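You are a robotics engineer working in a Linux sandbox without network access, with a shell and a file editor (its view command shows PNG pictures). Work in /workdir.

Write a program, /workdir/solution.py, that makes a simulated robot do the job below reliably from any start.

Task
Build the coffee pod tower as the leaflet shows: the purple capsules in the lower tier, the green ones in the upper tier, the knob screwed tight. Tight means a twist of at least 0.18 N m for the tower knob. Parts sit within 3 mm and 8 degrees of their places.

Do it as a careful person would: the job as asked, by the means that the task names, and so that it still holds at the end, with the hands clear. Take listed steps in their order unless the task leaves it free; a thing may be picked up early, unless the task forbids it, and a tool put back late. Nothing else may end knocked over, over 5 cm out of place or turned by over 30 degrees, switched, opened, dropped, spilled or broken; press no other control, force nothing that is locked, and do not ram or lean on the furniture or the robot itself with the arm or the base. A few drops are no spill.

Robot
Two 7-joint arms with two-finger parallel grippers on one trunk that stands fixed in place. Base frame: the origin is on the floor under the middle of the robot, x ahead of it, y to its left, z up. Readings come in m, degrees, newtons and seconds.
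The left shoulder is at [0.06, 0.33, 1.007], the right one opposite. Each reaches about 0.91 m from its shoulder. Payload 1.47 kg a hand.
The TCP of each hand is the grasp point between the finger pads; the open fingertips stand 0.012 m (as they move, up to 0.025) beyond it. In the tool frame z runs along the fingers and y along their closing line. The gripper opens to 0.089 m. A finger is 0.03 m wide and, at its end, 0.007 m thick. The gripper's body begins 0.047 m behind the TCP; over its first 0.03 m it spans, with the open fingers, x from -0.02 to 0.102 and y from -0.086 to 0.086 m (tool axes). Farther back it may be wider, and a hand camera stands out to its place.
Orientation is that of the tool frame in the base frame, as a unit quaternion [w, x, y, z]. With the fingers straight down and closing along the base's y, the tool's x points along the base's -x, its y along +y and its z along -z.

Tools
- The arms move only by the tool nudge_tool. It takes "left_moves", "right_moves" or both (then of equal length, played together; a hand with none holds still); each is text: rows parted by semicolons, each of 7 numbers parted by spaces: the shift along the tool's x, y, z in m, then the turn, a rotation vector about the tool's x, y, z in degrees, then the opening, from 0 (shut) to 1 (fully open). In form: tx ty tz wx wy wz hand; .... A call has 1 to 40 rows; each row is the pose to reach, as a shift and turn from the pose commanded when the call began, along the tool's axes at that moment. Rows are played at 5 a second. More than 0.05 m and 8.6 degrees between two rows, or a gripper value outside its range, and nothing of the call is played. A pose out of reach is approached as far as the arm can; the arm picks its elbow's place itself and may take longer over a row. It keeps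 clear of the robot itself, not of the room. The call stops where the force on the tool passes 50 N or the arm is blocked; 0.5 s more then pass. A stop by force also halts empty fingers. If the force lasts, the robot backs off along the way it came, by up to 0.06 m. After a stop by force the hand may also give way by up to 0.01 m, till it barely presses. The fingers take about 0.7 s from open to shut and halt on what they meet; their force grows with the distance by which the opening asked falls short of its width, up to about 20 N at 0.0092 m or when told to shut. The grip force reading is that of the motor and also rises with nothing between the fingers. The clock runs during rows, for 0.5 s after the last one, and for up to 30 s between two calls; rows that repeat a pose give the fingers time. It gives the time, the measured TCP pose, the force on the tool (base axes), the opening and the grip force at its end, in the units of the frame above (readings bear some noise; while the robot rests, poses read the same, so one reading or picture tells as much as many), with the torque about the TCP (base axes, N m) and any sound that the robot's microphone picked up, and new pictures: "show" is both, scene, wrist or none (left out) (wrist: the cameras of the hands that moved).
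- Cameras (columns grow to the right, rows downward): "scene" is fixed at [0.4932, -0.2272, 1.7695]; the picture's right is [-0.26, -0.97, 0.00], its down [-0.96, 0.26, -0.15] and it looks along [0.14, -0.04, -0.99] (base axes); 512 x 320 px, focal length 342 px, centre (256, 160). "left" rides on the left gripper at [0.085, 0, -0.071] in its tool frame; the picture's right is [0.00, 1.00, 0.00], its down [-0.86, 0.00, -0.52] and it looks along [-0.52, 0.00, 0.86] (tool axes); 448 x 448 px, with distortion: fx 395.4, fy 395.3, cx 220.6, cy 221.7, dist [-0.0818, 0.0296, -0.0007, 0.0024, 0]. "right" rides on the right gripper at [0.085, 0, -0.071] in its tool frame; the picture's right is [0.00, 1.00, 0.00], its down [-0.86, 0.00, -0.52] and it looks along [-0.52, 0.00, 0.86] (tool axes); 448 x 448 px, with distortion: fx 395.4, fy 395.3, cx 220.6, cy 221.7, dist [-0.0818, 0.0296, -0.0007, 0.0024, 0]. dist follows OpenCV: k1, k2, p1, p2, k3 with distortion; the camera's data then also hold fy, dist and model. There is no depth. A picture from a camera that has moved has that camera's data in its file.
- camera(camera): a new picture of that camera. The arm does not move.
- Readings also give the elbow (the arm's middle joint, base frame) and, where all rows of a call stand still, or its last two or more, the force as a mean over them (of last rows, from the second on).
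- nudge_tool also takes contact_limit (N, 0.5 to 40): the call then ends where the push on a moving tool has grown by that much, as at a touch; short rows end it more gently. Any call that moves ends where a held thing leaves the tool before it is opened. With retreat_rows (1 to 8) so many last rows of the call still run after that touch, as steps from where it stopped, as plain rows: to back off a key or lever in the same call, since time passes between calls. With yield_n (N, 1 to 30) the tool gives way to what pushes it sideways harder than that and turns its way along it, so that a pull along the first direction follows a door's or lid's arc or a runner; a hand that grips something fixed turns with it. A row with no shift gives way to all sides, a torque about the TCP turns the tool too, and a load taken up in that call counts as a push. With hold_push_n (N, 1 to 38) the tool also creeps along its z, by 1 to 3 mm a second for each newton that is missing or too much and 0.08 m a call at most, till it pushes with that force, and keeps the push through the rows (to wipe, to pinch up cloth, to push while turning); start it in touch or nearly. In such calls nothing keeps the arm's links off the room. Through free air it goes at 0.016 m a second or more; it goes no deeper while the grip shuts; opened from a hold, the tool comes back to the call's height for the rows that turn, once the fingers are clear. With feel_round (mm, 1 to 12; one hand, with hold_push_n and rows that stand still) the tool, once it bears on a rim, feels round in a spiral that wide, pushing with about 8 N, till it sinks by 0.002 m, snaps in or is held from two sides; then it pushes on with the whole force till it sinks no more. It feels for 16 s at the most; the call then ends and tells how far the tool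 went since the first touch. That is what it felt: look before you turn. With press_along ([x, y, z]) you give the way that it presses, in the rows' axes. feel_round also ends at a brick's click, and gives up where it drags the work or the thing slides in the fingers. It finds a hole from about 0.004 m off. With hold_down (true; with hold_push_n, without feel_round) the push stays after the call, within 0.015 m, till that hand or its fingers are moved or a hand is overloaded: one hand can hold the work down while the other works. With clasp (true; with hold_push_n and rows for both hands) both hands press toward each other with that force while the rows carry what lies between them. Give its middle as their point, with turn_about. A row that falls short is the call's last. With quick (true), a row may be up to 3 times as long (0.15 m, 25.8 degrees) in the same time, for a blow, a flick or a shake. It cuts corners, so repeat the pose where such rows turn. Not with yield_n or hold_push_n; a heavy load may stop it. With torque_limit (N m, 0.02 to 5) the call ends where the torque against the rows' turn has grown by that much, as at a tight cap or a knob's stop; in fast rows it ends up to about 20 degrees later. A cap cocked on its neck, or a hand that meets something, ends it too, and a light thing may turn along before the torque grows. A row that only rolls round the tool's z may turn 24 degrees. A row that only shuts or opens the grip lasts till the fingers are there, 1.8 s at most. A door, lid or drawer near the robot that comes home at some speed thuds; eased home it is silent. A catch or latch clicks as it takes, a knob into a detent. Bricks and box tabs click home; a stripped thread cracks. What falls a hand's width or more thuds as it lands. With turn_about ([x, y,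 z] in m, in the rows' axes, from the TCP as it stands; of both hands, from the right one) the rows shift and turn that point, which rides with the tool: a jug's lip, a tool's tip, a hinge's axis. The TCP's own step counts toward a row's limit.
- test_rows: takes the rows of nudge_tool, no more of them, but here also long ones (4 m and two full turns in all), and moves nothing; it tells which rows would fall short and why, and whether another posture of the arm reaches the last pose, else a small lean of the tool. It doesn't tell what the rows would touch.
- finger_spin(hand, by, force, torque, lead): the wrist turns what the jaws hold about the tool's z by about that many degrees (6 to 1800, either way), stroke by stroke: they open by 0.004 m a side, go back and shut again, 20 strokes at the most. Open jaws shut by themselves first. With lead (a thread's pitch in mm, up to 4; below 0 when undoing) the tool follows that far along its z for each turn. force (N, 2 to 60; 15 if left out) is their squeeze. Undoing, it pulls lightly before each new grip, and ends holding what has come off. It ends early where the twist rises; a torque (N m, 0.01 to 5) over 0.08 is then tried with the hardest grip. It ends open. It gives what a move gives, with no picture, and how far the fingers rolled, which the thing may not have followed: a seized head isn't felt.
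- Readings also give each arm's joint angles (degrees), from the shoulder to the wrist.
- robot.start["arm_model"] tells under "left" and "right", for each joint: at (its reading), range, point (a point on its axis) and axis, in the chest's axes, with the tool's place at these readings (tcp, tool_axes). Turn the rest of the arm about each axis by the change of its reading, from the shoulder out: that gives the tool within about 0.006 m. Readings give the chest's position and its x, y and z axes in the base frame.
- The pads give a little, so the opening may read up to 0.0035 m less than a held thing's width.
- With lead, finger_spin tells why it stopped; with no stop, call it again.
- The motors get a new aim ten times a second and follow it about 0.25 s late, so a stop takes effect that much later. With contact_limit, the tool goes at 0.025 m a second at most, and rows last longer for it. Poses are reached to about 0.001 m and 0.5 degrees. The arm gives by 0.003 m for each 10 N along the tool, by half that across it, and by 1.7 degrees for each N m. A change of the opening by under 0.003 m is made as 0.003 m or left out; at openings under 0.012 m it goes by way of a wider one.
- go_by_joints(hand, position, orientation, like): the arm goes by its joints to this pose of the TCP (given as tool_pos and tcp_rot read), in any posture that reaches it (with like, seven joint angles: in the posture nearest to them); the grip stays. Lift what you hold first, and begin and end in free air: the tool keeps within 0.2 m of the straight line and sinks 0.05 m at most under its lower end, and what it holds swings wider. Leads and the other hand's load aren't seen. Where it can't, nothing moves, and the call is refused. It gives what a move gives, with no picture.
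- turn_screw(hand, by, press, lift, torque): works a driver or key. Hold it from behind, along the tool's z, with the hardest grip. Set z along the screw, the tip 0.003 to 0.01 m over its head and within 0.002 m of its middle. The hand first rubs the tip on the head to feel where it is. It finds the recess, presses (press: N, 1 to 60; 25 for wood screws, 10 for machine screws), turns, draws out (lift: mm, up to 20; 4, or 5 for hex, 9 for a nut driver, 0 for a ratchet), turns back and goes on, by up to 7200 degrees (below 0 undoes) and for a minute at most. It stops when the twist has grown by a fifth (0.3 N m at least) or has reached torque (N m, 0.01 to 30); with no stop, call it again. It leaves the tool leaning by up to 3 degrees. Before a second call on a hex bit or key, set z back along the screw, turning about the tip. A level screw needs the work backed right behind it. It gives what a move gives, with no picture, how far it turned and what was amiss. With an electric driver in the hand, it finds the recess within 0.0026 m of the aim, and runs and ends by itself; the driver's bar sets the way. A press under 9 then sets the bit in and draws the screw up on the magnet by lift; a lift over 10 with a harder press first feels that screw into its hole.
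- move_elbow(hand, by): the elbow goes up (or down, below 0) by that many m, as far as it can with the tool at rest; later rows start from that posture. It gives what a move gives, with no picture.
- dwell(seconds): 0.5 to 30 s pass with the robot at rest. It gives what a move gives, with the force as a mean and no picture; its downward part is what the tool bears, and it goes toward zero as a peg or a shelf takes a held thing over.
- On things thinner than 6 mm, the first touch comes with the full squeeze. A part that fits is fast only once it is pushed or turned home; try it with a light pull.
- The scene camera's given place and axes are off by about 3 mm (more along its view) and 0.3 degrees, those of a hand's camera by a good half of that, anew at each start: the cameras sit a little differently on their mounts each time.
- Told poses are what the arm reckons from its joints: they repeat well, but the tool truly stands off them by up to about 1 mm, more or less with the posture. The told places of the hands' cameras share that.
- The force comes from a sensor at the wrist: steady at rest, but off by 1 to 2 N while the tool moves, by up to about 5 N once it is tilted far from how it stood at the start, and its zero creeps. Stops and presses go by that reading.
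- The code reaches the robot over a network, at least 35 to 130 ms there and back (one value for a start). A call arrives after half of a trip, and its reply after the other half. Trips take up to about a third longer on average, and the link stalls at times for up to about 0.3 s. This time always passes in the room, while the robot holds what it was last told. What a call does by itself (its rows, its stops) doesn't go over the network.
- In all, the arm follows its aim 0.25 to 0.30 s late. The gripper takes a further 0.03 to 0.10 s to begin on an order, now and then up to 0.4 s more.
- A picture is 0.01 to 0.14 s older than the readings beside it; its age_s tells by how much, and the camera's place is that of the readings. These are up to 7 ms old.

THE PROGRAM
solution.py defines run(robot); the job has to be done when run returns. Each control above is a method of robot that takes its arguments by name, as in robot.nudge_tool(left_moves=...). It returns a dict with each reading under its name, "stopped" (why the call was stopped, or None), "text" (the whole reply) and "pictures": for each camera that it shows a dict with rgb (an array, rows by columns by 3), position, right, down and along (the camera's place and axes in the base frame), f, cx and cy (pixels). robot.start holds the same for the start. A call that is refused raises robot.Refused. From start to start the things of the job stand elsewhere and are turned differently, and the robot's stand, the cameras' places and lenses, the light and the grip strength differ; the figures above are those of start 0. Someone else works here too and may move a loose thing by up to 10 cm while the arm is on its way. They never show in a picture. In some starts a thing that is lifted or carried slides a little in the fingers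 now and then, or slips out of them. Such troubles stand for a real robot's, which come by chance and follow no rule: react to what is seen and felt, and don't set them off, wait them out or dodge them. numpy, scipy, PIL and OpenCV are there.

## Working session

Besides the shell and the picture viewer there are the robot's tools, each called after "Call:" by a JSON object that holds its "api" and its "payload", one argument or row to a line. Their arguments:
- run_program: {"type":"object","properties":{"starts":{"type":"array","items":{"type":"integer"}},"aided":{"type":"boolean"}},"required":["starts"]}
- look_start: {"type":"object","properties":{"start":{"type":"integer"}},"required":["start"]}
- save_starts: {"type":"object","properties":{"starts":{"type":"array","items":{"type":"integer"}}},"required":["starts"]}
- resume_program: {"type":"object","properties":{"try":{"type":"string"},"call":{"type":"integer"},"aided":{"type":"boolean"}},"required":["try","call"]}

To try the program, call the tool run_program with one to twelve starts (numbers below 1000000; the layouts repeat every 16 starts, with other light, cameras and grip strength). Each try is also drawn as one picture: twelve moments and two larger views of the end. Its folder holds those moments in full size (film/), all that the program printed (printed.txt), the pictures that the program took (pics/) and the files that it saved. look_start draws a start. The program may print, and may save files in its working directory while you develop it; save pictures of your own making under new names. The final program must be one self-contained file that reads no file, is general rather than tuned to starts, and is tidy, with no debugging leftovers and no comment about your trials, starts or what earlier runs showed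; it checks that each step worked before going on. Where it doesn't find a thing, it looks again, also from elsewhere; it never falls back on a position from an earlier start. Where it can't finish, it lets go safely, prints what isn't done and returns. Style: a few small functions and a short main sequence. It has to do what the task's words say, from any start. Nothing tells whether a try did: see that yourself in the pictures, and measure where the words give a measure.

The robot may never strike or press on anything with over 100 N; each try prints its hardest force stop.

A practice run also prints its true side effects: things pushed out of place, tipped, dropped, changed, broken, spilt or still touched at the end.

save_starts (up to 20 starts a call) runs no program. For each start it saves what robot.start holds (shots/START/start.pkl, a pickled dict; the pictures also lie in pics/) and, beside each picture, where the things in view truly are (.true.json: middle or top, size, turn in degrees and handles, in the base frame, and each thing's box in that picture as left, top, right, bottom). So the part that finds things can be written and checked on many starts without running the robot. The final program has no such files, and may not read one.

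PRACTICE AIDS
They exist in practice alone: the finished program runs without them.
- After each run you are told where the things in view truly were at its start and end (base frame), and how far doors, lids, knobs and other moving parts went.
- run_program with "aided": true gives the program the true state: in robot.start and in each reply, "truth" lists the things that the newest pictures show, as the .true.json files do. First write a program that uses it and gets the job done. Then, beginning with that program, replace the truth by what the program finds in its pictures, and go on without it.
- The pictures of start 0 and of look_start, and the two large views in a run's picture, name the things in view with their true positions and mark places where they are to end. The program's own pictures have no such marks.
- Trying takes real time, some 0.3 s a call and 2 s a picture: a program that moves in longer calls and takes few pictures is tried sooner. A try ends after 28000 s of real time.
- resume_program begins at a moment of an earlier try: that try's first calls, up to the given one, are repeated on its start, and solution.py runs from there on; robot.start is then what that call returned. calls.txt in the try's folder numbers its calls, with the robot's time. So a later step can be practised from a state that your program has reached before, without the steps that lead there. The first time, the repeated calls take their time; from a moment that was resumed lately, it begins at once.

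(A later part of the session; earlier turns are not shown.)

```bash
cd /workdir && python3 lg.py '037_*' | cut -c1-260
```

```text
== 037_start400
  base [ 0.7186 -0.2816  0.74  ] -4.1766423885878075 0.7412947637403275 mount [ 1.5955 -1.6055 -1.4968] [np.float64(0.73), np.float64(0.82), np.float6
  post -4.148917428582685
  stock 0.42600000000000005 -0.5660000000000001 [('lea', 917, -251, 1, 0.92), ('lab', 657, 65, 1, 0.63), ('tie', 790, -463, 1, 0.72), ('tie', 794, -11
#33 tie L(-0,-0 0.77) g49/40 H(-0.3,-0.5,-0.2 r0,-0 0.78) T(-0.6,0.1,0 0.95) p46/40 d-0.1 T(0.8,-0.3,0 0.70) V(0.0,-0.0,0 0.66)
#49 pur L(-0,-0 0.91) g23/10 H(-0.8,0.4,0.1 r0,-1 0.84) T(-0.2,-0.0,-0 0.77) p16/10 d0.8 T(-0.4,0.3,0 0.79) V(-0.3,-0.0,0 0.90)
#66 pur L(-1,0 0.90) g52/0 H(1.0,0.4,0.3 r0,-0 0.84) T(0.6,0.4,0 0.77) p-23/0 d1.1 T(-0.3,-0.0,-0 0.75) V(-0.3,0.4,0 0.86)
#82 pur L(0,-0 0.85) g62/-10 H(0.8,-0.2,1.0 r-0,1 0.83) T(0.4,-0.0,0 0.79) p55/-10 d0.9 T(-0.3,0.2,-0 0.78) V(-0.2,-0.1,0 0.86)
#101 pur L(-10,-21 0.10) #104 !the purple capsule is no longer where it was T(-0.1,-0.3,-0 0.76)
  review 2 [-0.175  -0.0244  0.4873] 0.87
  review 3 [-0.1732  0.4577  0.5583] 0.85
  review 4 [ 0.0169 -0.0511  0.6537] 0.85
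  review 5 [ -0.6238   0.0354 -11.9756] 0.24
  stock 0.42600000000000005 -0.5660000000000001 [('lea', 917, -251, 1, 0.83), ('lab', 657, 65, 1, 0.65), ('tie', 790, -462, 1, 0.67), ('pur', 505, -15
#148 pur L(2,0 0.86) g109/-10 H(-0.3,-0.1,1.0 r-0,-1 0.81) T(0.1,-0.1,0 0.83) p126/-10 d0.7 T(-0.3,0.1,-0 0.77) V(-0.3,-0.4,-0 0.85)
#165 spa L(1,0 0.77) g118/0 H(2.3,-0.6,-1.6 r1,1 0.82) T(-0.1,0.2,-0 0.73) p75/-1 d58.1 d-1.1 T(-0.2,-0.2,-0 0.73) V(0.3,-0.3,-0 0.79)
#181 tie L(-1,1 0.68) g-48/30 H(0.0,1.1,0.2 r-1,-0 0.78) T(0.1,-0.2,0 0.72) p-44/31 d0.1 T(0.3,0.4,0 0.74) V(0.1,-0.1,-0 0.70)
#199 gre L(1,0 0.92) g-80/20 H(0.0,1.0,0.4 r1,-0 0.89) T(0.2,-0.0,0 0.72) p-83/19 d0.3 T(-0.1,-0.2,-0 0.76) V(-0.1,0.1,-0 0.92)
#216 gre L(2,1 0.86) g-122/-10 H(-0.3,0.9,-0.2 r0,1 0.80) T(0.2,0.1,0 0.63) p-125/-10 d-0.2 T(-0.5,0.1,0 0.53) V(-0.1,-0.1,1 0.82)
#232 gre L(0,-0 0.95) g-87/20 H(1.1,0.8,0.3 r0,-0 0.89) T(-0.3,-0.2,0 0.64) p-23/20 d0.1 T(0.3,0.4,-0 0.67) V(-1.1,0.1,1 0.87)
#247 gre L(-0,-1 0.94) g23/20 H(-0.5,-0.5,0.9 r1,-0 0.87) T(-0.1,-0.3,0 0.65) p45/19 d0.2 T(-0.9,-1.1,-0 0.63) V(0.1,-0.0,-2 0.85)
#269 kno L(-1,-2 0.78) g-29/20 p-135/20 L(2,-4 0.81) L(0,0 0.80) g-135/-35 H(0.4,-0.0,0.8 r0,-1 0.84) p40/55 L(0,1 0.74) g37/0 H(-0.6,0.0,2.2 r-0,1 0.85) T(0.2,0.7,-0 0.67) p64/0 d1.0
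  turned [  0.7193  -0.281    0.9016 -91.7893  -1.6279] 2.2
  pulled [  0.7182  -0.2812   0.9018 -91.4639  -1.5446] -4.8999999999999995 T(-1.6,-0.2,0 0.57) V(1.1,-0.7,1 0.78)
#332 scr T(0.6,0.5,-1 0.62)
  review 8 [0.1305 0.1409 0.4727] 0.84
  review 9 [1.612  0.2708 0.7084] 0.84
  review 10 [-0.2327  0.2609  0.5925] 0.85
  review 11 [-0.276  -0.2972  0.4044] 0.85
  review 12 [ 0.8128 -0.1021 -7.4195] 0.77
real time 885.9953124523163
== 037_start401
  base [ 0.6502 -0.2391  0.74  ] -4.342904335419138 0.761080262692563 mount [0.7518 2.184  1.03  ] [np.float64(0.78), np.float64(0.77), np.float64(0.7
  post -4.359997899103655
  stock 0.33 -0.518 [('lea', 801, -128, 1, 0.73), ('lab', 560, 115, 1, 0.54), ('tie', 674, -60, 1, 0.63), ('tie', 692, -457, 1, 0.64), ('pur', 444, -2
#38 tie L(-1,0 0.68) g81/40 H(0.7,-0.6,-0.3 r0,0 0.78) T(-0.1,0.3,0 0.93) p45/40 d88.8 d-0.5 T(0.6,-0.4,-0 0.68) V(0.2,-0.3,0 0.66)
#57 pur L(-0,-1 0.91) g39/0 H(-0.4,-0.5,-0.7 r-0,-0 0.87) T(-0.1,-0.0,-0 0.71) p35/0 d-0.1 T(0.0,-0.2,-0 0.69) V(0.5,0.0,0 0.88)
#74 pur L(1,0 0.94) g-29/0 H(-0.0,-0.5,0.2 r-0,-0 0.86) T(0.4,-0.0,0 0.70) p-34/0 d0.4 T(0.1,0.3,-0 0.73) V(0.2,-0.1,-1 0.90)
#90 pur L(0,0 0.88) g20/0 H(0.1,-0.5,0.4 r0,1 0.84) T(-0.6,0.0,0 0.73) p54/0 d0.3 T(0.4,0.3,-0 0.68) V(-0.1,0.3,-1 0.89)
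#105 pur L(1,-1 0.88) g88/-10 H(-1.1,0.8,-4.6 r-2,0 0.61) T(0.0,0.3,-0 0.81) p124/-8 d1.0 T(0.1,-0.3,0 0.78) V(0.2,-0.0,0 0.86)
#123 spa L(0,0 0.72) g117/0 H(2.9,0.3,-0.8 r1,-0 0.85) T(-0.0,-0.3,0 0.73) p124/-1 d57.2 d-1.2 T(-0.1,0.4,0 0.73) V(-0.9,0.5,0 0.75)
#140 tie L(-0,0 0.66) g117/-20 H(0.6,0.3,-3.4 r1,-0 0.58) T(0.1,-0.4,0 0.83) p115/-21 d27.9 d0.8 T(-0.2,-0.0,-0 0.70) V(-0.0,-0.2,-0 0.67)
#158 gre L(0,-1 0.89) g55/-10 H(0.8,-0.3,0.5 r-0,1 0.82) T(-0.2,-0.1,0 0.63) p-116/-10 d0.0 T(-0.3,-0.4,-0 0.64) V(-0.2,-0.4,-0 0.88)
#176 gre L(0,0 0.89) g-119/20 H(-0.4,-1.3,0.2 r2,0 0.87) T(0.0,0.1,-0 0.71) p-35/18 d-0.4 T(0.4,-0.9,1 0.71) V(-0.2,-0.1,-1 0.91)
#193 gre L(0,-0 0.87) g-20/-20 H(0.4,-0.3,0.5 r-0,0 0.83) T(0.1,1.9,-1 0.61) p-105/-20 d-0.2 T(0.3,0.1,0 0.55) V(0.8,0.8,0 0.86)
#212 gre L(1,0 0.89) g-81/0 #221 !stopped in row 10 (right hand): the held thing left the tool; t T(-0.5,-1.4,-0 0.53)
  review 8 [ 0.021  -0.1468  0.3426] 0.87
  review 9 [ 0.0422 -0.5773  0.3363] 0.87
  review 10 [1.012  1.6572 0.2373] 0.86
  review 11 [ 0.5958  0.3244 -3.2929] 0.18
  stock 0.33 -0.518 [('lea', 801, -128, 1, 0.71), ('lab', 560, 115, 1, 0.58), ('gre', 593, -134, 0, 0.7), ('kno', 444, -336, 0, 0.75)]
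#264 gre L(-0,-0 0.82) g127/-20 p47/-19 L(-2,1 0.72) g47/50 H(-1.0,-0.1,0.3 r-0,-0 0.69) p40/-30 L(0,1 0.90) g69/0 H(0.5,0.4,-0.0 r0,0 0.86) T(-0.0,0.1,-0 0.55) p124/0 d-0.2 T(-0.1,1.5,0 0.52) V(-0.3,0.2,-0 0.87)
#317 kno L(1,1 0.73) g-27/-30 H(-1.3,-0.1,-0.3 r-0,-1 0.78) p60/60 L(0,0 0.80) g64/0 H(-0.4,-0.0,1.2 r0,1 0.82) T(-0.1,-2.1,0 0.51) p68/0 d3.2
  turned [  0.6496  -0.2392   0.9029 -86.6757  -0.0881] 1.4000000000000001
  pulled [  0.6498  -0.2392   0.9029 -86.5137  -0.0884] -4.7 T(-0.4,3.2,1 0.51) V(-0.1,-1.6,0 0.80)
#361 scr T(5.0,72.8,-0 0.45)
  review 8 [-1.2361 -0.4483 45.7226] 0.11
  review 9 [ 0.105  -0.2241 29.9605] 0.16
  review 10 [ 0.1496 -0.0098 -0.0998] 0.87
  review 11 [-0.3133  0.0437 -0.0623] 0.87
  review 12 [-0.4845  0.2869 -4.3888] 0.15 #426 !not all parts have stayed in their places T(-4.7,-73.1,-0 0.42)
  review 10 [ 0.3686  0.3011 -0.2104] 0.67
  review 11 [-0.5578  0.3427 -0.1162] 0.71
  review 8 [-0.5278 -1.342   0.3917] 0.85
  stock 0.33 -0.518 [('lea', 801, -127, 1, 0.71), ('lab', 560, 115, 1, 0.59), ('gre', 716, -204, 0, 0.33), ('kno', 1090, -296, 0, 0.55)]
#471 gre #471 !neither hand can take the green capsule T(-0.1,0.6,-0 0.45)
  review 10 [0.6054 0.2574 0.2986] 0.85
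  review 11 [-0.5682  0.405   0.3089] 0.88
  review 8 [-0.6071 -1.7366  0.4776] 0.86
  review 9 [-0.0629 -2.1898  0.4596] 0.86
  stock 0.33 -0.518 [('lea', 801, -128, 1, 0.73), ('lab', 560, 115, 1, 0.53), ('kno', 880, -524, 0, 0.46)]
#513 kno #513 !neither hand can take the knob T(-0.3,-1.3,0 0.44)
  review 10 [0.8552 1.4745 0.0641] 0.85
  review 11 [-0.3213  1.6371  0.1687] 0.87
  review 8 [-0.3353 -0.5211  0.3826] 0.86
  review 9 [ 0.2771 -0.9183  0.2607] 0.85
  review 12 [-0.2247  0.3463 -7.5853] 0.76
  stock 0.33 -0.518 [('lea', 801, -129, 1, 0.73), ('lab', 560, 115, 1, 0.57)]
#557 scr T(0.9,0.7,-10 0.60)
  review 10 [1.0256 1.6577 0.3553] 0.84
  review 11 [-0.2257  0.6865  0.4194] 0.85
  review 8 [-0.0295 -0.147   0.2632] 0.87
  review 9 [ 0.1598 -0.3661  0.286 ] 0.86
  review 12 [ 0.1877  0.4728 -7.4531] 0.77
real time 2848.970904827118
== 037_start402
  base [ 0.5525 -0.2101  0.74  ] 1.4579743764174502 0.76300613414263 mount [-0.1506 -0.0437  2.0357] [np.float64(0.7), np.float64(0.75), np.float64(0.
  post 1.4273761602478519
  stock 0.276 -0.52 [('lea', 747, -285, 1, 0.73), ('lab', 509, 115, 1, 0.58), ('tie', 617, -400, 1, 0.69), ('tie', 535, -52, 1, 0.63), ('pur', 328, 86
#34 tie L(0,-0 0.69) g65/40 H(-0.3,-0.4,0.1 r-0,0 0.75) T(-0.1,-0.1,0 0.95) p81/40 d-0.1 T(0.3,0.1,0 0.70) V(-0.0,0.1,-0 0.65)
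#52 pur L(-0,-1 0.87) g65/-10 H(-0.3,0.0,0.1 r0,2 0.82) T(-0.1,-0.5,-0 0.84) p109/-10 d0.7 T(-0.5,0.1,0 0.78) V(-0.4,-0.0,0 0.87)
#71 pur L(-0,-1 0.90) g85/0 H(-0.2,-0.4,0.7 r0,-1 0.83) T(0.4,0.3,0 0.80) p83/0 d0.9 T(-0.2,0.3,-0 0.80) V(0.0,0.2,-0 0.85)
#87 pur L(-19,-18 0.22) #91 !the purple capsule is no longer where it was T(-0.1,0.0,-0 0.74)
  review 2 [-0.1612 -0.0985  0.7561] 0.84
  review 3 [0.3312 0.4281 0.748 ] 0.82
  review 4 [  1.0813   0.1257 -10.9983] 0.28
  stock 0.276 -0.52 [('lea', 747, -285, 1, 0.71), ('lab', 509, 115, 1, 0.61), ('tie', 617, -400, 1, 0.69), ('pur', 328, 86, 1, 0.68), ('pur', 312, -45
#138 pur L(-1,-2 0.80) g-143/30 H(0.5,0.6,0.3 r-0,-1 0.90) T(-0.2,0.2,0 0.76) p-147/30 d0.1 T(0.2,-0.0,-0 0.79) V(-0.2,0.3,0 0.92)
#161 pur L(0,-0 0.87) g-100/0 H(-0.9,0.6,0.3 r0,-1 0.88) T(0.2,-0.2,0 0.71) p-126/0 d0.4 T(-0.1,0.3,0 0.74) V(0.1,0.1,1 0.87)
#179 spa L(0,0 0.77) g-108/0 H(3.3,0.4,-2.5 r1,2 0.86) T(0.2,0.2,-0 0.75) p-100/-1 d57.6 d-1.5 T(-0.4,-0.2,0 0.73) V(0.7,-0.7,0 0.74)
#196 tie L(-0,1 0.61) g-56/0 H(0.0,0.1,-0.5 r-0,-0 0.67) T(0.0,-0.2,-0 0.64) p-77/0 d0.0 T(-0.1,0.4,0 0.58) V(0.0,0.1,0 0.53)
#212 gre L(1,-0 0.86) g2/0 H(-0.3,-0.5,-0.2 r0,-1 0.86) T(-0.3,-0.6,-0 0.64) p23/0 d-0.5 T(-0.8,-0.6,-0 0.58) V(-0.0,0.1,-0 0.82)
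#228 gre L(1,0 0.92) g-15/0 H(0.1,-0.6,0.1 r0,0 0.87) T(0.5,0.5,-0 0.72) p-18/0 d-0.3 T(0.5,0.3,0 0.73) V(-0.1,0.1,-0 0.87)
#243 gre L(-1,-1 0.86) g8/0 H(-1.5,-0.8,1.1 r0,1 0.86) T(-0.1,-0.1,-0 0.63) p61/0 d-0.2 T(-0.0,-0.2,0 0.66) V(-0.2,0.6,-1 0.85)
#262 gre L(-1,-1 0.84) g24/-20 H(0.6,-0.5,1.0 r-0,-1 0.72) T(0.4,0.9,-0 0.63) p-36/-20 d0.0 T(-0.3,0.0,0 0.67) V(-0.0,-0.0,-0 0.80)
#278 kno L(0,3 0.76) g4/-10 p22/-7 L(5,3 0.74) L(0,-0 0.71) g-160/-30 H(-0.1,-1.1,0.8 r-2,1 0.81) p16/49 L(1,-1 0.78) g15/0 H(-0.1,-0.9,0.4 r-0,-0 0.83) T(-0.0,-0.5,0 0.69) p73/0 d0.2
  turned [  0.5524  -0.2105   0.903  -82.6198   0.0104] 2.6
  pulled [  0.5524  -0.2105   0.9031 -82.4581   0.0107] -2.3 T(0.3,0.1,0 0.63) V(0.3,-0.7,-0 0.80)
#339 scr T(1.2,-0.1,-28 0.65)
  review 8 [-0.3636  0.0293  0.5423] 0.87
  review 9 [ 0.4635 -0.4184  0.4678] 0.84
  review 10 [0.5226 0.1036 0.4558] 0.80
  review 11 [-0.1562  0.0652  0.5456] 0.83
  review 12 [-0.6596 -0.605  -7.4213] 0.77
real time 890.3560240268707
== 037_start403
  base [ 0.7063 -0.1928  0.74  ] 2.842229568781526 0.755895871913388 mount [1.0804 0.7503 1.1241] [np.float64(0.78), np.float64(0.76), np.float64(0.79
  post 3.8861381734380385
  stock 0.38 -0.47000000000000003 [('lea', 863, -220, 1, 0.83), ('lab', 611, 164, 1, 0.66), ('tie', 691, -374, 1, 0.68), ('tie', 714, -28, 1, 0.66), (
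#34 tie L(-1,0 0.72) g55/40 H(0.2,0.9,0.4 r0,-0 0.76) T(-0.2,-0.6,0 0.90) p64/40 d11.9 d-0.1 T(-3.9,1.2,-0 0.77) V(-0.1,0.0,-0 0.72)
#53 pur L(-0,-0 0.92) g53/10 H(0.4,0.5,0.0 r0,1 0.85) T(-0.7,0.3,-0 0.77) p52/10 d1.0 T(0.1,-0.3,0 0.75) V(-0.3,0.3,-0 0.93)
#69 pur L(-1,-0 0.88) g-10/0 H(-0.2,0.1,-0.3 r-0,-1 0.87) T(0.4,0.5,0 0.74) p-24/0 d0.2 T(0.2,0.0,0 0.71) V(0.3,-0.4,0 0.91)
#87 pur L(0,0 0.84) g-34/-10 H(0.3,-0.4,1.1 r0,2 0.84) T(-0.0,0.6,-1 0.72) p-107/-10 d0.5 T(0.1,-0.4,0 0.70) V(0.5,0.9,-0 0.90)
#105 pur L(0,0 0.92) g-108/10 H(-0.8,-0.6,-0.0 r0,0 0.85) T(-0.3,0.5,-0 0.61) p-46/10 d0.4 T(-0.2,-0.8,0 0.68) V(-0.0,-0.2,-0 0.93)
#122 spa L(-0,-0 0.77) g63/-10 H(1.6,0.5,-0.8 r1,-0 0.86) T(0.1,-0.3,0 0.70) p84/-11 d58.6 d-0.6 T(0.5,0.2,0 0.70) V(0.3,0.4,-0 0.77)
#143 tie L(-1,-0 0.71) g99/-10 H(-0.4,0.6,0.6 r1,-0 0.64) T(-0.1,-0.0,0 0.69) p104/-11 d0.6 T(0.3,0.0,0 0.65) V(0.1,-0.1,-0 0.65)
#158 gre L(-0,-0 0.88) g37/10 H(-0.9,0.4,0.6 r0,-1 0.85) T(-0.6,0.4,-0 0.62) p25/10 d-0.6 T(-0.4,-0.8,0 0.67) V(-0.1,-0.0,0 0.90)
#175 gre L(0,0 0.88) g-24/0 H(0.6,0.2,0.0 r0,-1 0.86) T(0.1,0.1,-0 0.65) p-25/0 d-0.5 T(0.1,0.5,-0 0.71) V(0.1,-0.1,0 0.86)
#193 gre L(-0,-0 0.81) g78/-20 H(0.4,0.7,-0.2 r-0,-0 0.80) T(0.2,0.2,-0 0.53) p74/-20 d-0.2 T(0.1,-1.0,0 0.53) V(-0.1,1.7,0 0.86)
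#213 gre L(-0,-0 0.91) g61/10 H(-0.8,0.5,0.6 r0,1 0.86) T(-0.0,0.1,-0 0.57) p53/10 d0.1 T(0.0,0.1,-0 0.65) V(0.0,-0.0,0 0.89)
#231 kno L(-2,3 0.75) L(0,-0 0.78) g-143/0 p-163/0 L(-3,11 0.79) L(-0,0 0.78) g-163/-35 H(-0.3,-0.3,-0.0 r-0,-0 0.80) p-59/55 L(1,-1 0.79) g-84/0 H(-0.3,-0.2,0.8 r-0,0 0.88) T(0.1,0.5,-0 0.61) p72/0 d0.2
  turned [  0.7017  -0.1923   0.9026 -84.      -0.0767] 3.1
  pulled [  0.7019  -0.1915   0.903  -83.6763   0.1618] -3.0 T(-0.1,-0.4,0 0.63) V(0.1,-0.1,2 0.80)
#295 scr T(0.2,-0.3,-1 0.60)
  review 8 [-0.1992 -0.303   0.2248] 0.87
  review 9 [ 0.3684 -0.4153  0.1536] 0.86
  review 10 [0.8598 1.661  0.1487] 0.86
  review 11 [-0.0724  0.2679  0.2506] 0.87
  review 12 [ 0.0621  0.5201 -7.7485] 0.76
real time 759.8138103485107
== 037_start404
  base [ 0.6936 -0.1813  0.74  ] 12.540952534719077 0.7614123854293173 mount [-0.0426 -0.3499 -0.1793] [np.float64(0.77), np.float64(0.77), np.float64
  post 11.38227896295719
  stock 0.328 -0.47000000000000003 [('lea', 817, -134, 1, 0.78), ('lab', 560, 164, 1, 0.63), ('tie', 663, -365, 1, 0.72), ('tie', 610, 6, 1, 0.66), ('
#35 tie L(-0,1 0.69) g-93/40 H(-0.3,-0.1,-0.1 r1,0 0.76) T(-0.6,0.2,0 0.91) p-58/39 d-0.0 T(0.8,0.5,0 0.80) V(0.0,0.0,-0 0.78)
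#56 pur L(-0,0 0.89) g-47/0 H(0.0,-0.2,0.8 r-0,-0 0.79) T(0.1,-0.1,-0 0.76) p-48/0 d0.6 T(-0.1,-0.2,-0 0.61) V(1.4,-0.5,0 0.91)
#76 pur L(0,1 0.90) g-106/0 H(-0.8,-0.6,0.7 r0,-2 0.87) T(0.1,0.3,0 0.75) p-106/0 d0.8 T(0.4,-0.0,0 0.70) V(0.1,0.1,0 0.90)
#92 pur L(0,-0 0.84) g100/-10 H(-0.4,0.2,1.0 r-0,0 0.80) T(-0.5,-0.5,0 0.85) p141/-10 d0.9 T(-0.3,0.1,0 0.80) V(-0.4,0.2,0 0.90)
#112 pur L(-0,-1 0.91) g47/10 H(0.7,0.4,0.6 r0,1 0.85) T(-0.4,-0.0,-0 0.75) p49/10 d1.0 T(0.1,0.0,0 0.71) V(-0.1,0.1,0 0.93)
#128 spa L(-0,0 0.80) g49/0 H(2.5,0.7,-0.6 r1,-1 0.87) T(0.1,0.1,-0 0.71) p62/-1 d57.9 d-1.0 T(-0.0,-0.1,-0 0.72) V(-0.3,-0.3,0 0.76)
#146 tie L(-1,-1 0.78) g66/0 H(0.1,0.6,0.7 r0,0 0.63) T(2.0,-0.0,0 0.57) p71/0 d40.5 d12.2 d1.0 T(-2.1,-0.9,-1 0.65) V(-0.0,-0.1,0 0.69)
#165 gre L(-1,-0 0.85) g-11/-10 H(0.8,-0.5,0.4 r0,0 0.84) T(0.2,0.5,0 0.76) p-129/-10 d-0.2 T(0.1,-0.2,-0 0.70) V(-0.1,-0.4,1 0.86)
#185 gre L(0,0 0.90) g-131/20 H(-1.2,0.5,0.8 r0,-0 0.87) T(-0.5,-0.2,-0 0.71) p-19/20 d0.3 T(-0.0,0.7,0 0.81) V(-0.1,0.2,-0 0.95)
#201 gre L(-0,-0 0.85) g35/-20 H(0.6,0.5,0.5 r-2,1 0.63) T(0.6,-0.0,0 0.52) p80/-18 d-1.0 T(-0.1,-0.4,0 0.58) V(0.9,0.9,0 0.86)
#219 gre L(-1,-1 0.92) g68/10 H(-1.1,0.2,0.3 r1,0 0.86) T(-0.1,0.5,-0 0.70) p-28/9 d0.2 T(-0.4,0.2,0 0.66) V(-0.1,0.1,0 0.89)
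#238 kno L(-1,-0 0.79) g-39/55 H(-0.7,-1.0,0.2 r-0,0 0.85) p-100/-35 L(0,0 0.78) g-104/0 #266 !the fingers missed the knob T(0.5,-0.2,0 0.61)
  review 8 [ 0.3496 -1.2902  0.6954] 0.89
  review 9 [ 0.0324 -0.2238  0.5533] 0.90
  review 10 [0.7724 0.9465 0.6037] 0.89
  review 11 [-0.0988  0.1315  0.647 ] 0.89
  review 12 [-0.2621  0.1279  0.0584] 0.32
  stock 0.328 -0.47000000000000003 [('lea', 817, -135, 1, 0.74), ('lab', 560, 164, 1, 0.69), ('kno', 542, 6, -1, 0.83)]
#309 kno L(0,-2 0.63) g-99/-35 p-80/55 L(-3,2 0.85) g93/0 p80/16 L(1,3 0.72) g82/45 H(1.5,1.0,-0.3 r1,-3 0.74) p92/-32 L(0,-1 0.75) g87/0 H(-1.1,0.6,1.3 r-0,2 0.85) T(-0.0,-0.3,0 0.57) p73/0 d0.5
  turned [  0.6925  -0.1799   0.9028 -82.7815   0.0204] 1.7
  pulled [  0.6925  -0.18     0.9028 -82.4579   0.0969] -4.6 T(0.2,0.4,-0 0.58) V(0.1,-0.7,-0 0.82)
#396 scr T(-0.1,0.1,-1 0.57)
  review 8 [ 0.2557 -1.4801  0.7596] 0.90
  review 9 [ 0.1672 -0.3959  0.7464] 0.89
  review 10 [0.843  1.1012 0.7509] 0.89
  review 11 [-0.237   0.2192  0.7547] 0.89
  review 12 [ 0.2268 -0.1673 -7.1147] 0.79
real time 919.5747554302216
== 037_start405
  base [ 0.5419 -0.2028  0.74  ] 76.10561320154744 0.7734517125450412 mount [-0.2735  1.044  -0.9456] [np.float64(0.81), np.float64(0.77), np.float64(
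< truncated lines 176-211 >
...,0 0.80) p88/31 d89.3 d0.3 T(-0.1,-0.2,0 0.77) V(0.0,0.0,0 0.72)
#52 pur L(-1,-12 0.13) #56 !the purple capsule is no longer where it was T(0.0,0.5,-0 0.77)
  review 2 [ -0.0387   0.9313 -10.496 ] 0.22
  stock 0.42800000000000005 -0.468 [('lea', 921, -179, 1, 0.78), ('lab', 660, 165, 1, 0.61), ('tie', 793, -29, 1, 0.66), ('pur', 494, -254, 1, 0.58), 
#99 pur L(0,-1 0.91) g118/0 H(0.0,0.7,-0.1 r0,1 0.85) T(0.2,-0.5,-0 0.81) p117/0 d0.4 T(-0.1,0.1,-0 0.74) V(0.2,0.5,1 0.85)
#117 pur L(-1,-1 0.90) g63/0 H(0.3,0.4,0.0 r-0,-0 0.85) T(-0.0,0.7,0 0.77) p58/0 d0.7 T(-0.2,-0.5,0 0.73) V(0.0,-0.3,0 0.86)
#136 pur L(0,-1 0.91) g22/10 H(0.0,-0.4,-0.0 r1,-0 0.86) T(0.0,0.3,0 0.68) p-30/9 d0.5 T(-0.1,-0.0,-0 0.68) V(-0.3,0.2,0 0.90)
#155 pur L(0,-1 0.92) g2/10 H(-0.3,0.4,0.7 r0,0 0.88) T(0.1,-0.2,0 0.70) p38/10 d0.9 T(-0.1,-0.1,-0 0.73) V(-0.3,-0.2,1 0.90)
#170 spa L(0,1 0.79) g-3/20 H(0.1,-1.8,-2.7 r1,-0 0.84) p30/19 L(1,-1 0.75) g3/0 H(3.3,0.2,-4.6 r1,-1 0.85) T(0.1,0.1,-0 0.70) p9/-1 d69.1 d41.4 d-1.9 T(0.3,-0.1,0 0.69) V(-0.3,-0.0,-1 0.79)
#214 tie L(1,-1 0.93) g-3/30 H(-0.7,0.4,-0.5 r2,0 0.89) p52/28 L(-1,-0 0.74) g45/30 H(0.9,0.2,-0.2 r-1,0 0.72) T(-0.0,0.7,-0 0.62) p48/31 d26.9 d-0.3 T(-0.6,-0.9,-0 0.71) V(-0.0,-0.0,-0 0.68)
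#252 gre L(0,0 0.95) g39/20 H(-0.7,0.4,-0.3 r1,0 0.87) T(0.3,0.1,0 0.72) p37/19 d-0.2 T(0.3,0.1,-0 0.69) V(0.2,0.0,0 0.88)
#269 gre L(0,-1 0.89) g-19/0 H(-0.2,-0.1,0.3 r0,-1 0.88) T(0.0,0.2,0 0.70) p-20/0 d-0.7 T(0.6,0.5,0 0.60) V(-0.1,0.0,-0 0.84)
#285 gre L(-0,-1 0.88) g-2/0 H(0.7,0.6,0.4 r0,-0 0.87) T(-0.5,-0.7,-1 0.66) p57/0 d-0.2 T(0.0,-0.3,1 0.62) V(-0.1,1.4,-1 0.88)
#300 gre L(1,-1 0.85) g102/-10 H(-0.4,0.8,0.7 r-0,-0 0.83) T(0.9,0.9,-1 0.77) p128/-10 d-0.1 T(-0.5,-0.1,1 0.70) V(-0.4,-0.0,1 0.87)
#317 kno L(5,-4 0.60) L(-2,2 0.78) g-117/-30 H(0.1,-0.4,1.7 r-0,0 0.76) p-38/60 L(1,0 0.77) g-36/0 H(-1.1,0.0,0.8 r-0,-1 0.83) T(-1.0,0.5,0 0.63) p72/0 d0.3
  turned [  0.7208  -0.1868   0.903  -83.6762   0.0854] 3.1999999999999997
  pulled [  0.7208  -0.1868   0.903  -83.6762   0.0854] -4.1 T(0.4,0.3,-0 0.58) V(0.1,-1.5,1 0.80)
#372 scr T(0.2,-0.6,-0 0.54)
  review 8 [-0.0565  0.1126  0.8721] 0.85
  review 9 [ 0.469  -1.0129  0.7659] 0.83
  review 10 [0.827  1.0268 0.6825] 0.83
  review 11 [-0.7698  0.7091  0.7836] 0.86
  review 12 [-0.1235 -0.6365 -6.9652] 0.77
real time 915.3669347763062
== 037_start407
  base [ 0.6286 -0.2952  0.74  ] -3.6288307124183263 0.752654319727226 mount [-1.014   1.9541 -0.4889] [np.float64(0.72), np.float64(0.75), np.float64
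  post -3.8218298569482685
  stock 0.28 -0.5700000000000001 [('lea', 720, -225, 1, 0.71), ('lab', 510, 64, 1, 0.67), ('tie', 635, -437, 1, 0.7), ('tie', 617, -91, 1, 0.63), ('pu
#36 tie L(-2,0 0.67) g24/40 H(0.3,0.4,0.1 r0,0 0.73) T(-1.1,-0.9,0 0.91) p16/40 d88.9 d0.4 T(0.4,-0.1,0 0.80) V(0.0,-0.0,-0 0.78)
#55 pur L(-0,-0 0.88) g30/-20 H(0.2,0.8,1.1 r0,1 0.84) T(0.9,-0.1,-0 0.79) p65/-20 d1.0 T(-0.4,0.3,0 0.68) V(0.9,1.0,1 0.90)
#72 pur L(1,0 0.87) g-170/10 H(-1.8,-0.4,1.1 r0,-1 0.86) T(0.5,0.6,-0 0.74) p-32/10 d0.9 T(-0.1,-0.1,0 0.73) V(0.1,-0.3,-0 0.95)
#93 pur L(-0,-0 0.86) g55/0 H(-0.3,0.5,1.2 r0,-0 0.87) T(0.2,0.2,-0 0.78) p56/0 d0.6 T(0.0,0.3,0 0.67) V(0.8,0.6,-0 0.92)
#110 pur L(-1,-0 0.88) g37/-10 H(1.0,-0.0,1.0 r0,-2 0.84) T(0.4,-0.4,0 0.69) p128/-10 d0.9 T(-0.2,0.1,0 0.80) V(-0.1,-0.1,-1 0.88)
#126 spa L(-0,-0 0.80) g114/0 H(1.4,0.6,-0.7 r2,-1 0.85) T(0.4,-0.2,0 0.74) p117/-2 d58.3 d-1.1 T(-0.1,0.5,0 0.76) V(-0.9,-0.1,-1 0.79)
#144 tie L(-1,-0 0.76) g115/0 H(-0.3,0.7,1.1 r-0,-0 0.67) T(0.5,-0.5,0 0.71) p107/0 d27.8 d0.7 T(-1.0,-0.2,-0 0.70) V(-0.1,-0.0,-0 0.67)
#161 gre L(-1,-1 0.83) g70/0 H(-0.8,0.4,1.1 r0,-1 0.86) T(-0.1,0.1,0 0.63) p68/0 d-0.3 T(-1.2,-0.7,-1 0.64) V(-0.1,0.1,-0 0.86)
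#177 gre L(-1,0 0.86) g-7/0 H(-0.2,-0.1,0.6 r-0,-1 0.88) T(0.2,0.5,0 0.68) p-21/0 d-0.4 T(0.5,0.8,0 0.69) V(-0.1,-0.0,-0 0.90)
#193 gre L(-0,-1 0.81) g76/-20 H(-0.3,0.9,-0.1 r-0,-0 0.86) T(0.3,0.2,0 0.55) p67/-20 d-0.3 T(-0.1,-0.1,1 0.57) V(0.1,0.9,0 0.84)
#210 gre L(-0,-0 0.88) g53/0 H(-0.4,0.6,1.3 r-0,-1 0.85) T(-0.5,-0.4,-1 0.60) p47/0 d0.6 T(-0.9,0.1,-0 0.60) V(-0.1,-0.4,1 0.86)
#225 kno L(0,1 0.75) g82/-30 p39/-30 L(-16,-7 0.74) L(-1,0 0.79) g116/-35 H(-0.1,0.6,-0.4 r-0,-0 0.80) p60/55 L(1,0 0.76) g59/0 H(-0.9,0.3,1.2 r0,0 0.87) T(0.5,-0.4,0 0.69) p63/0 d2.1
  turned [  0.6275  -0.2951   0.9031 -92.5172  -1.0626] 3.2
  pulled [  0.6275  -0.2951   0.9031 -92.2714  -0.9785] -4.3999999999999995 T(-0.1,0.6,-0 0.60) V(0.9,-0.2,-0 0.81)
#286 scr T(-0.1,-0.3,-1 0.61)
  review 8 [-0.1235 -0.033   0.5392] 0.87
  review 9 [ 0.1749 -0.6085  0.5158] 0.88
  review 10 [0.8871 1.0404 0.4792] 0.88
  review 11 [-0.2325  0.0398  0.5797] 0.88
  review 12 [ 0.8934  0.2234 -7.4196] 0.79
real time 739.1858193874359
== 037_start408
  base [ 0.6146 -0.1999  0.74  ] 19.649379510929705 0.7497536479997926 mount [ 1.0523 -0.5848 -2.9674] [np.float64(0.76), np.float64(0.75), np.float64
  post 19.940276753218512
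  stock 0.276 -0.464 [('lea', 747, -230, 1, 0.7), ('lab', 510, 165, 1, 0.61), ('tie', 646, -365, 1, 0.67), ('tie', 612, -19, 1, 0.63), ('pur', 418, 10
#37 tie L(-1,0 0.64) g10/40 H(-0.3,-0.8,-0.1 r0,-0 0.74) T(-0.3,-0.0,0 0.97) p40/40 d88.4 d-0.0 T(0.2,0.2,0 0.75) V(0.0,0.1,-0 0.71)
#56 pur L(-0,-0 0.89) g-1/0 H(-0.4,-0.5,1.2 r0,0 0.87) T(0.1,0.4,0 0.76) p0/0 d1.4 T(0.2,0.1,-0 0.72) V(0.2,0.1,-0 0.89)
#73 pur L(-1,-0 0.89) g18/0 H(-1.2,-0.7,0.6 r0,1 0.86) T(0.1,-0.2,0 0.79) p79/0 d1.0 T(-0.1,-0.2,-0 0.79) V(-0.1,-0.0,-0 0.90)
#88 pur L(-0,-0 0.82) g3/-20 H(-0.5,0.1,0.8 r-0,-0 0.72) T(-0.1,0.4,0 0.67) p-49/-20 d0.6 T(-0.2,0.0,0 0.72) V(0.1,0.1,0 0.87)
#106 pur L(-1,-0 0.87) g7/0 H(-1.4,-0.8,0.2 r0,1 0.85) T(-0.0,-0.2,-0 0.75) p69/0 d0.9 T(-0.2,-0.3,-0 0.76) V(-0.1,-0.4,-0 0.86)
#123 spa L(-0,-0 0.79) g69/0 #131 !the fingers missed the spacer T(0.4,0.3,-0 0.74)
  review 2 [0.4549 0.0554 0.4673] 0.88
  review 3 [-0.0423  0.0893  0.6666] 0.86
  review 4 [-0.0395  0.427   0.7147] 0.88
  review 5 [-0.0935 -0.3112  0.5668] 0.89
  review 6 [-0.4674 -0.0441 -5.2518] 0.48
  stock 0.276 -0.464 [('lea', 748, -230, 1, 0.69), ('lab', 509, 165, 1, 0.67), ('tie', 612, -19, 1, 0.64), ('gre', 318, -95, 1, 0.62), ('gre', 320, -3
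#176 spa L(0,-1 0.76) g103/0 H(3.5,-0.7,-0.9 r2,-1 0.84) T(-0.1,-0.7,-0 0.73) p120/-2 d58.4 d-0.9 T(-0.2,0.4,0 0.74) V(-0.5,-0.3,-0 0.78)
#195 tie L(-1,-1 0.76) g97/0 H(0.1,-0.2,1.1 r0,-0 0.72) T(0.2,0.0,0 0.67) p119/0 d0.9 T(0.0,-0.3,1 0.67) V(0.1,-0.0,0 0.67)
#210 gre L(-0,-2 0.79) g75/-20 H(-0.2,-1.0,1.4 r-0,-1 0.79) T(-0.7,-0.3,-0 0.59) p71/-20 d-0.1 T(-0.8,-0.8,-0 0.58) V(0.0,-0.0,-1 0.80)
#226 gre L(-1,-1 0.82) g12/-10 H(-0.6,-0.4,0.8 r0,-0 0.81) T(0.3,0.9,0 0.65) p1/-10 d-0.2 T(0.7,1.0,-0 0.68) V(-0.1,0.2,0 0.82)
#243 gre L(-1,-1 0.82) g34/-10 H(-1.3,-0.8,0.4 r0,-2 0.85) T(-0.3,0.1,0 0.59) p81/-10 d0.2 T(0.6,-0.4,0 0.61) V(-0.1,1.0,1 0.85)
#260 gre L(-1,-1 0.77) g-4/-20 H(-0.4,-0.2,0.8 r0,-0 0.73) T(0.1,0.9,-1 0.58) p-49/-20 d0.4 T(-0.6,-0.1,1 0.56) V(-0.5,0.5,0 0.66)
#276 kno L(-1,-1 0.74) g-89/-35 H(1.1,0.7,0.7 r-0,0 0.81) p-80/55 L(1,-0 0.81) g-86/0 H(-0.9,0.4,2.1 r0,1 0.87) T(0.6,0.5,-0 0.60) p73/0 d4.7
  turned [  0.615   -0.1995   0.9014 -83.1071  -0.9613] 2.8
  pulled [  0.615   -0.1994   0.9014 -82.9453  -0.9609] -4.5 T(-0.5,-0.1,0 0.57) V(0.6,-1.0,0 0.83)
#323 scr T(-0.4,-2.4,-7 0.56)
  review 8 [-0.4497 -1.0075  0.7697] 0.82
  review 9 [ 0.4056 -0.4002  0.8661] 0.84
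  review 10 [0.5964 1.1729 0.8922] 0.83
  review 11 [-0.1245  0.5109  0.8816] 0.84
  review 12 [ 0.3021 -0.4154 -6.9454] 0.76
real time 828.2408347129822
== 037_start409
  base [ 0.6439 -0.1843  0.74  ] 0.321458948436432 0.761776011168589 mount [-1.2191  0.6362  1.65  ] [np.float64(0.78), np.float64(0.79), np.float64(0
  post 1.0211175181612366
  stock 0.38 -0.47000000000000003 [('lea', 861, -148, 1, 0.8), ('lab', 610, 164, 1, 0.63), ('tie', 737, -368, 1, 0.7), ('tie', 681, -18, 1, 0.68), ('p
#37 tie L(-1,-0 0.72) g84/40 H(-0.8,0.7,-0.0 r0,0 0.76) T(-0.1,-0.3,0 0.93) p40/40 d88.7 d0.3 T(0.2,-0.0,0 0.77) V(0.0,-0.1,0 0.74)
#56 pur L(-1,-0 0.91) g52/0 H(-0.4,0.5,-0.3 r0,1 0.86) T(-0.2,-0.5,-0 0.86) p50/0 d0.8 T(-0.0,0.1,-0 0.80) V(-0.3,-0.6,0 0.92)
#72 pur L(-0,-0 0.94) g-20/20 H(-0.3,0.5,0.0 r0,1 0.87) T(0.4,0.7,0 0.75) p-39/20 d0.6 T(-0.0,-0.2,-0 0.68) V(0.9,-0.7,-0 0.97)
#91 pur L(-0,0 0.89) g-115/0 H(-0.4,-0.5,0.3 r-0,-0 0.87) T(0.3,0.5,0 0.75) p-118/0 d0.3 T(0.3,0.2,-0 0.70) V(0.3,0.5,0 0.91)
#112 pur L(0,1 0.88) g-113/0 H(0.2,0.4,-0.1 r0,-0 0.77) T(-0.8,0.1,-0 0.73) p-48/0 d0.6 T(0.3,0.1,0 0.64) V(0.1,0.3,0 0.92)
#128 spa L(0,0 0.80) g-46/0 H(2.3,-0.0,-1.3 r1,-1 0.86) T(0.1,0.3,0 0.60) p-37/-1 d58.0 d-0.8 T(-0.0,-0.4,-0 0.60) V(-0.8,-0.3,-2 0.76)
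#146 tie L(-1,1 0.69) g-41/20 H(0.6,0.3,-0.1 r-0,0 0.77) T(-0.2,0.8,0 0.60) p-27/20 d27.1 d-0.2 T(-0.2,-0.6,-0 0.70) V(0.0,-0.1,-0 0.72)
#164 gre L(-0,-0 0.92) g-31/0 H(-1.1,0.1,0.8 r-0,0 0.89) T(0.4,-0.5,-0 0.70) p-28/0 d-0.6 T(-0.3,-0.5,-1 0.72) V(-0.3,0.2,-1 0.89)
#181 gre L(-1,-0 0.89) g68/-10 H(-1.0,-0.0,0.1 r0,1 0.85) T(0.1,0.2,0 0.66) p70/-10 d-0.1 T(-0.6,0.6,0 0.66) V(-0.1,0.0,-0 0.86)
#198 gre L(-1,-0 0.89) g3/0 H(-1.0,0.3,-3.3 r-0,-1 0.85) T(0.3,-0.2,-0 0.59) p-17/0 d0.1 T(0.1,0.5,-0 0.65) V(-1.2,0.6,1 0.91)
#215 gre L(-0,-0 0.89) g24/0 H(-0.4,0.5,-0.2 r-0,1 0.87) T(-0.4,-1.0,-0 0.57) p40/0 d-0.3 T(0.0,-0.3,0 0.62) V(-0.3,-0.4,-1 0.90)
#231 kno L(0,1 0.73) g76/-30 H(-0.5,-0.1,0.8 r-0,1 0.77) p-41/60 L(1,0 0.79) g-32/0 H(0.1,0.3,1.5 r-0,1 0.89) T(0.1,0.6,0 0.56) p74/0 d0.4
  turned [  0.6435  -0.1843   0.9023 -81.9736  -0.1276] 0.8999999999999999
  pulled [  0.6437  -0.1842   0.9024 -81.8125  -0.2019] -5.1 T(-0.2,0.1,0 0.58) V(0.3,-0.6,-0 0.81)
#273 scr T(-0.5,0.0,-7 0.56)
  review 8 [ 0.1703 -0.2032  0.4256] 0.87
  review 9 [0.4618 0.4179 0.4847] 0.87
  review 10 [-0.878   0.6913  0.6069] 0.89
  review 11 [-0.8593 -1.3651  0.4531] 0.89
  review 12 [-0.093  -0.3265 -7.3773] 0.79
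real time 706.7548959255219
== 037_start410
  base [ 0.5281 -0.2111  0.74  ] 10.361650346956585 0.7482420567452552 mount [ 0.2091  0.587  -2.044 ] [np.float64(0.68), np.float64(0.76), np.float64
  post 8.962984538972536
  stock 0.326 -0.518 [('lea', 816, -119, 1, 0.76), ('lab', 559, 113, 1, 0.55), ('tie', 672, -430, 1, 0.66), ('tie', 679, -40, 1, 0.63), ('pur', 438, -
#36 tie L(-1,-0 0.68) g91/40 H(-0.2,-0.5,-0.5 r-0,0 0.77) T(0.1,0.1,0 0.96) p88/40 d0.3 T(-1.2,-0.2,0 0.68) V(0.0,-0.1,0 0.65)
#54 pur L(-11,-10 0.16) #59 !the purple capsule is no longer where it was T(1.1,0.2,0 0.66)
  review 2 [-0.3908 -1.1131 -3.4067] 0.20
  stock 0.326 -0.518 [('lea', 816, -119, 1, 0.72), ('lab', 559, 112, 1, 0.57), ('tie', 673, -430, 1, 0.65), ('pur', 544, -32, 1, 0.59), ('pur', 438, -
#108 pur L(-1,-1 0.87) g75/-20 H(-0.3,-0.3,0.8 r0,1 0.77) T(-0.1,-0.7,-0 0.80) p78/-20 d0.6 T(-0.2,0.1,-0 0.76) V(0.1,-0.1,-1 0.86)
#125 pur L(-0,0 0.88) g-11/0 H(-0.9,0.4,1.0 r0,-0 0.85) T(0.5,0.6,-0 0.77) p-20/0 d1.1 T(-0.2,-0.3,0 0.74) V(-0.4,-0.3,-1 0.86)
#142 pur L(-0,-1 0.88) g62/0 H(0.6,-0.3,0.7 r0,-1 0.86) T(-0.2,0.0,0 0.77) p70/0 d0.7 T(-0.1,0.1,0 0.76) V(0.4,0.4,0 0.86)
#160 pur L(1,-1 0.85) g63/-10 H(-0.7,0.5,1.7 r0,1 0.81) T(0.3,0.3,-1 0.70) p-31/-10 d0.8 T(-0.0,-0.4,-0 0.68) V(-0.9,0.3,1 0.86)
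#179 spa L(-0,-0 0.77) g-15/0 H(2.6,0.4,-1.5 r2,2 0.84) T(-0.3,-0.1,-0 0.67) p-12/-2 d56.9 d37.8 d-0.9 T(-0.0,-0.2,0 0.68) V(-0.1,0.7,-0 0.82)
#198 tie L(-2,1 0.62) g-14/10 H(-0.1,0.6,0.1 r-0,-0 0.72) T(0.7,0.0,0 0.72) p-50/10 d27.5 d0.1 T(-0.3,1.1,0 0.58) V(-0.0,0.1,-0 0.67)
#216 gre L(-1,0 0.90) g-50/0 H(0.3,0.5,1.6 r-0,1 0.88) T(0.3,-0.1,-0 0.66) p-101/0 d-0.1 T(-0.8,-0.7,0 0.64) V(-0.1,0.1,1 0.89)
#231 gre L(-3,0 0.76) g-20/-20 H(-1.6,0.4,0.5 r0,-0 0.75) T(-0.2,-0.1,0 0.72) p-9/-20 d-0.5 T(0.4,1.1,0 0.67) V(-0.1,0.1,0 0.79)
#248 gre L(-1,-1 0.81) g56/-10 H(-1.0,-0.2,0.9 r0,2 0.86) T(-0.4,-0.5,-0 0.54) p67/-10 d0.4 T(0.3,-0.7,-0 0.74) V(-0.1,0.1,-1 0.86)
#267 gre L(-0,-1 0.86) g65/0 H(-0.6,-0.5,-0.2 r0,-1 0.88) T(-0.5,0.4,0 0.64) p60/0 d0.4 T(-0.2,0.1,0 0.68) V(-0.1,0.3,1 0.87)
#282 kno L(-2,1 0.75) g-93/-20 p-151/-20 L(4,-6 0.70) L(0,-0 0.69) g29/-35 H(0.7,0.4,1.8 r0,1 0.74) p18/55 L(-0,0 0.70) g23/0 H(-1.2,0.2,1.1 r0,-0 0.86) T(0.3,0.1,-0 0.68) p74/0 d0.6
  turned [  0.5278  -0.2096   0.9032 -82.1353  -0.5603] 1.2999999999999998
  pulled [  0.5274  -0.2097   0.9033 -81.8123  -0.7214] -4.9 T(-0.7,0.7,0 0.64) V(1.0,-1.1,1 0.79)
#344 scr T(-0.8,-0.7,2 0.63)
  review 8 [-0.0994 -0.3744  0.692 ] 0.83
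  review 9 [ 0.4758 -0.5163  0.8113] 0.82
  review 10 [0.2336 0.2623 0.6543] 0.85
  review 11 [-0.1915  0.5904  0.6606] 0.86
  review 12 [ 0.8138 -0.8596 -7.1625] 0.77
real time 892.8445844650269
== 037_start411
  base [ 0.622  -0.2089  0.74  ] 60.36920196945091 0.7628553803852388 mount [ 0.0249 -0.6851 -1.7809] [np.float64(0.83), np.float64(0.71), np.float64(
  post 59.46516644301857
  stock 0.378 -0.468 [('lea', 863, -172, 1, 0.81), ('lab', 609, 164, 1, 0.61), ('tie', 732, -388, 1, 0.71), ('tie', 636, -36, 1, 0.64), ('pur', 423, -
#38 tie L(0,-1 0.67) g102/40 H(-0.1,-0.0,-0.2 r0,-0 0.75) T(-0.1,-0.6,0 0.94) p59/40 d88.9 d-0.1 T(-0.0,0.3,-0 0.77) V(-0.0,0.1,-0 0.73)
#57 pur L(-1,-0 0.91) g0/10 H(-0.7,0.2,0.9 r0,-0 0.85) T(-0.3,0.6,0 0.80) p0/10 d0.9 T(0.3,0.1,-0 0.76) V(0.2,0.3,0 0.93)
#76 pur L(0,-0 0.89) g-33/0 H(-1.2,0.9,-0.1 r0,0 0.74) T(0.6,0.3,0 0.76) p-60/0 d0.7 T(0.2,0.4,-0 0.76) V(-0.0,0.3,0 0.93)
#93 pur L(0,0 0.91) g-40/-10 H(-0.5,-0.2,0.1 r-0,3 0.81) T(-0.0,-0.8,0 0.79) p-143/-10 d0.2 T(0.2,-0.1,0 0.74) V(-0.0,-0.2,-0 0.91)
#111 pur L(1,1 0.89) g-96/0 H(0.3,0.8,0.0 r0,0 0.84) T(-0.6,-0.1,-0 0.72) p-80/0 d0.5 T(0.2,0.3,-0 0.76) V(0.0,0.1,-1 0.89)
#127 spa L(-0,1 0.78) g-41/0 H(1.7,0.9,-0.8 r1,0 0.89) T(-0.1,-0.3,0 0.76) p-60/-1 d58.4 d-0.8 T(0.2,-0.2,0 0.75) V(-0.1,-0.1,-0 0.76)
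#146 tie L(-1,1 0.68) g-42/20 H(-0.4,0.5,0.8 r-0,-0 0.80) T(0.1,0.3,0 0.78) p-79/20 d0.3 T(-0.7,0.0,-0 0.70) V(-0.0,-0.0,-0 0.73)
#163 gre L(-0,1 0.90) g-57/0 H(-0.3,0.9,0.2 r0,0 0.85) T(-0.2,-0.4,-1 0.57) p-11/0 d-0.2 T(-1.2,0.4,0 0.61) V(0.1,0.0,1 0.87)
#181 gre L(-1,-0 0.86) g31/0 H(-1.0,1.1,1.0 r0,0 0.72) T(0.7,-0.0,-0 0.70) p-50/0 d0.3 T(0.8,0.4,0 0.72) V(0.0,0.3,1 0.88)
#198 gre L(-1,-0 0.90) g25/20 H(-0.6,0.4,1.0 r1,0 0.87) T(0.2,-0.0,-0 0.69) p29/19 d0.9 T(-0.6,-0.3,0 0.79) V(-0.2,-0.1,-0 0.92)
#216 gre L(0,0 0.84) g27/0 H(-0.8,0.0,0.7 r0,-0 0.87) T(0.0,0.1,0 0.68) p20/0 d0.6 T(-0.3,0.1,0 0.72) V(0.0,-0.2,-0 0.87)
#232 kno L(-1,-2 0.79) g-25/-30 H(-0.7,0.8,0.3 r-0,-0 0.79) p-39/60 L(0,0 0.80) g-29/0 H(-0.6,0.5,0.7 r-0,1 0.86) T(0.4,0.2,-0 0.66) p72/0 d0.6
  turned [  0.6225  -0.2079   0.9031 -83.6762   0.2472] 3.3
  pulled [  0.6224  -0.2079   0.9031 -83.5143   0.171 ] -4.5 T(-0.2,0.1,0 0.71) V(0.5,-1.1,0 0.84)
#275 scr T(0.5,0.5,-0 0.68)
  review 8 [-0.3595 -0.229   0.763 ] 0.90
  review 9 [ 0.0336 -0.0928  0.7235] 0.89
  review 10 [0.3339 0.2882 0.6358] 0.85
  review 11 [0.1236 0.1015 0.6599] 0.86
  review 12 [-0.0018 -0.9882 -7.188 ] 0.78
real time 702.6159129142761
```

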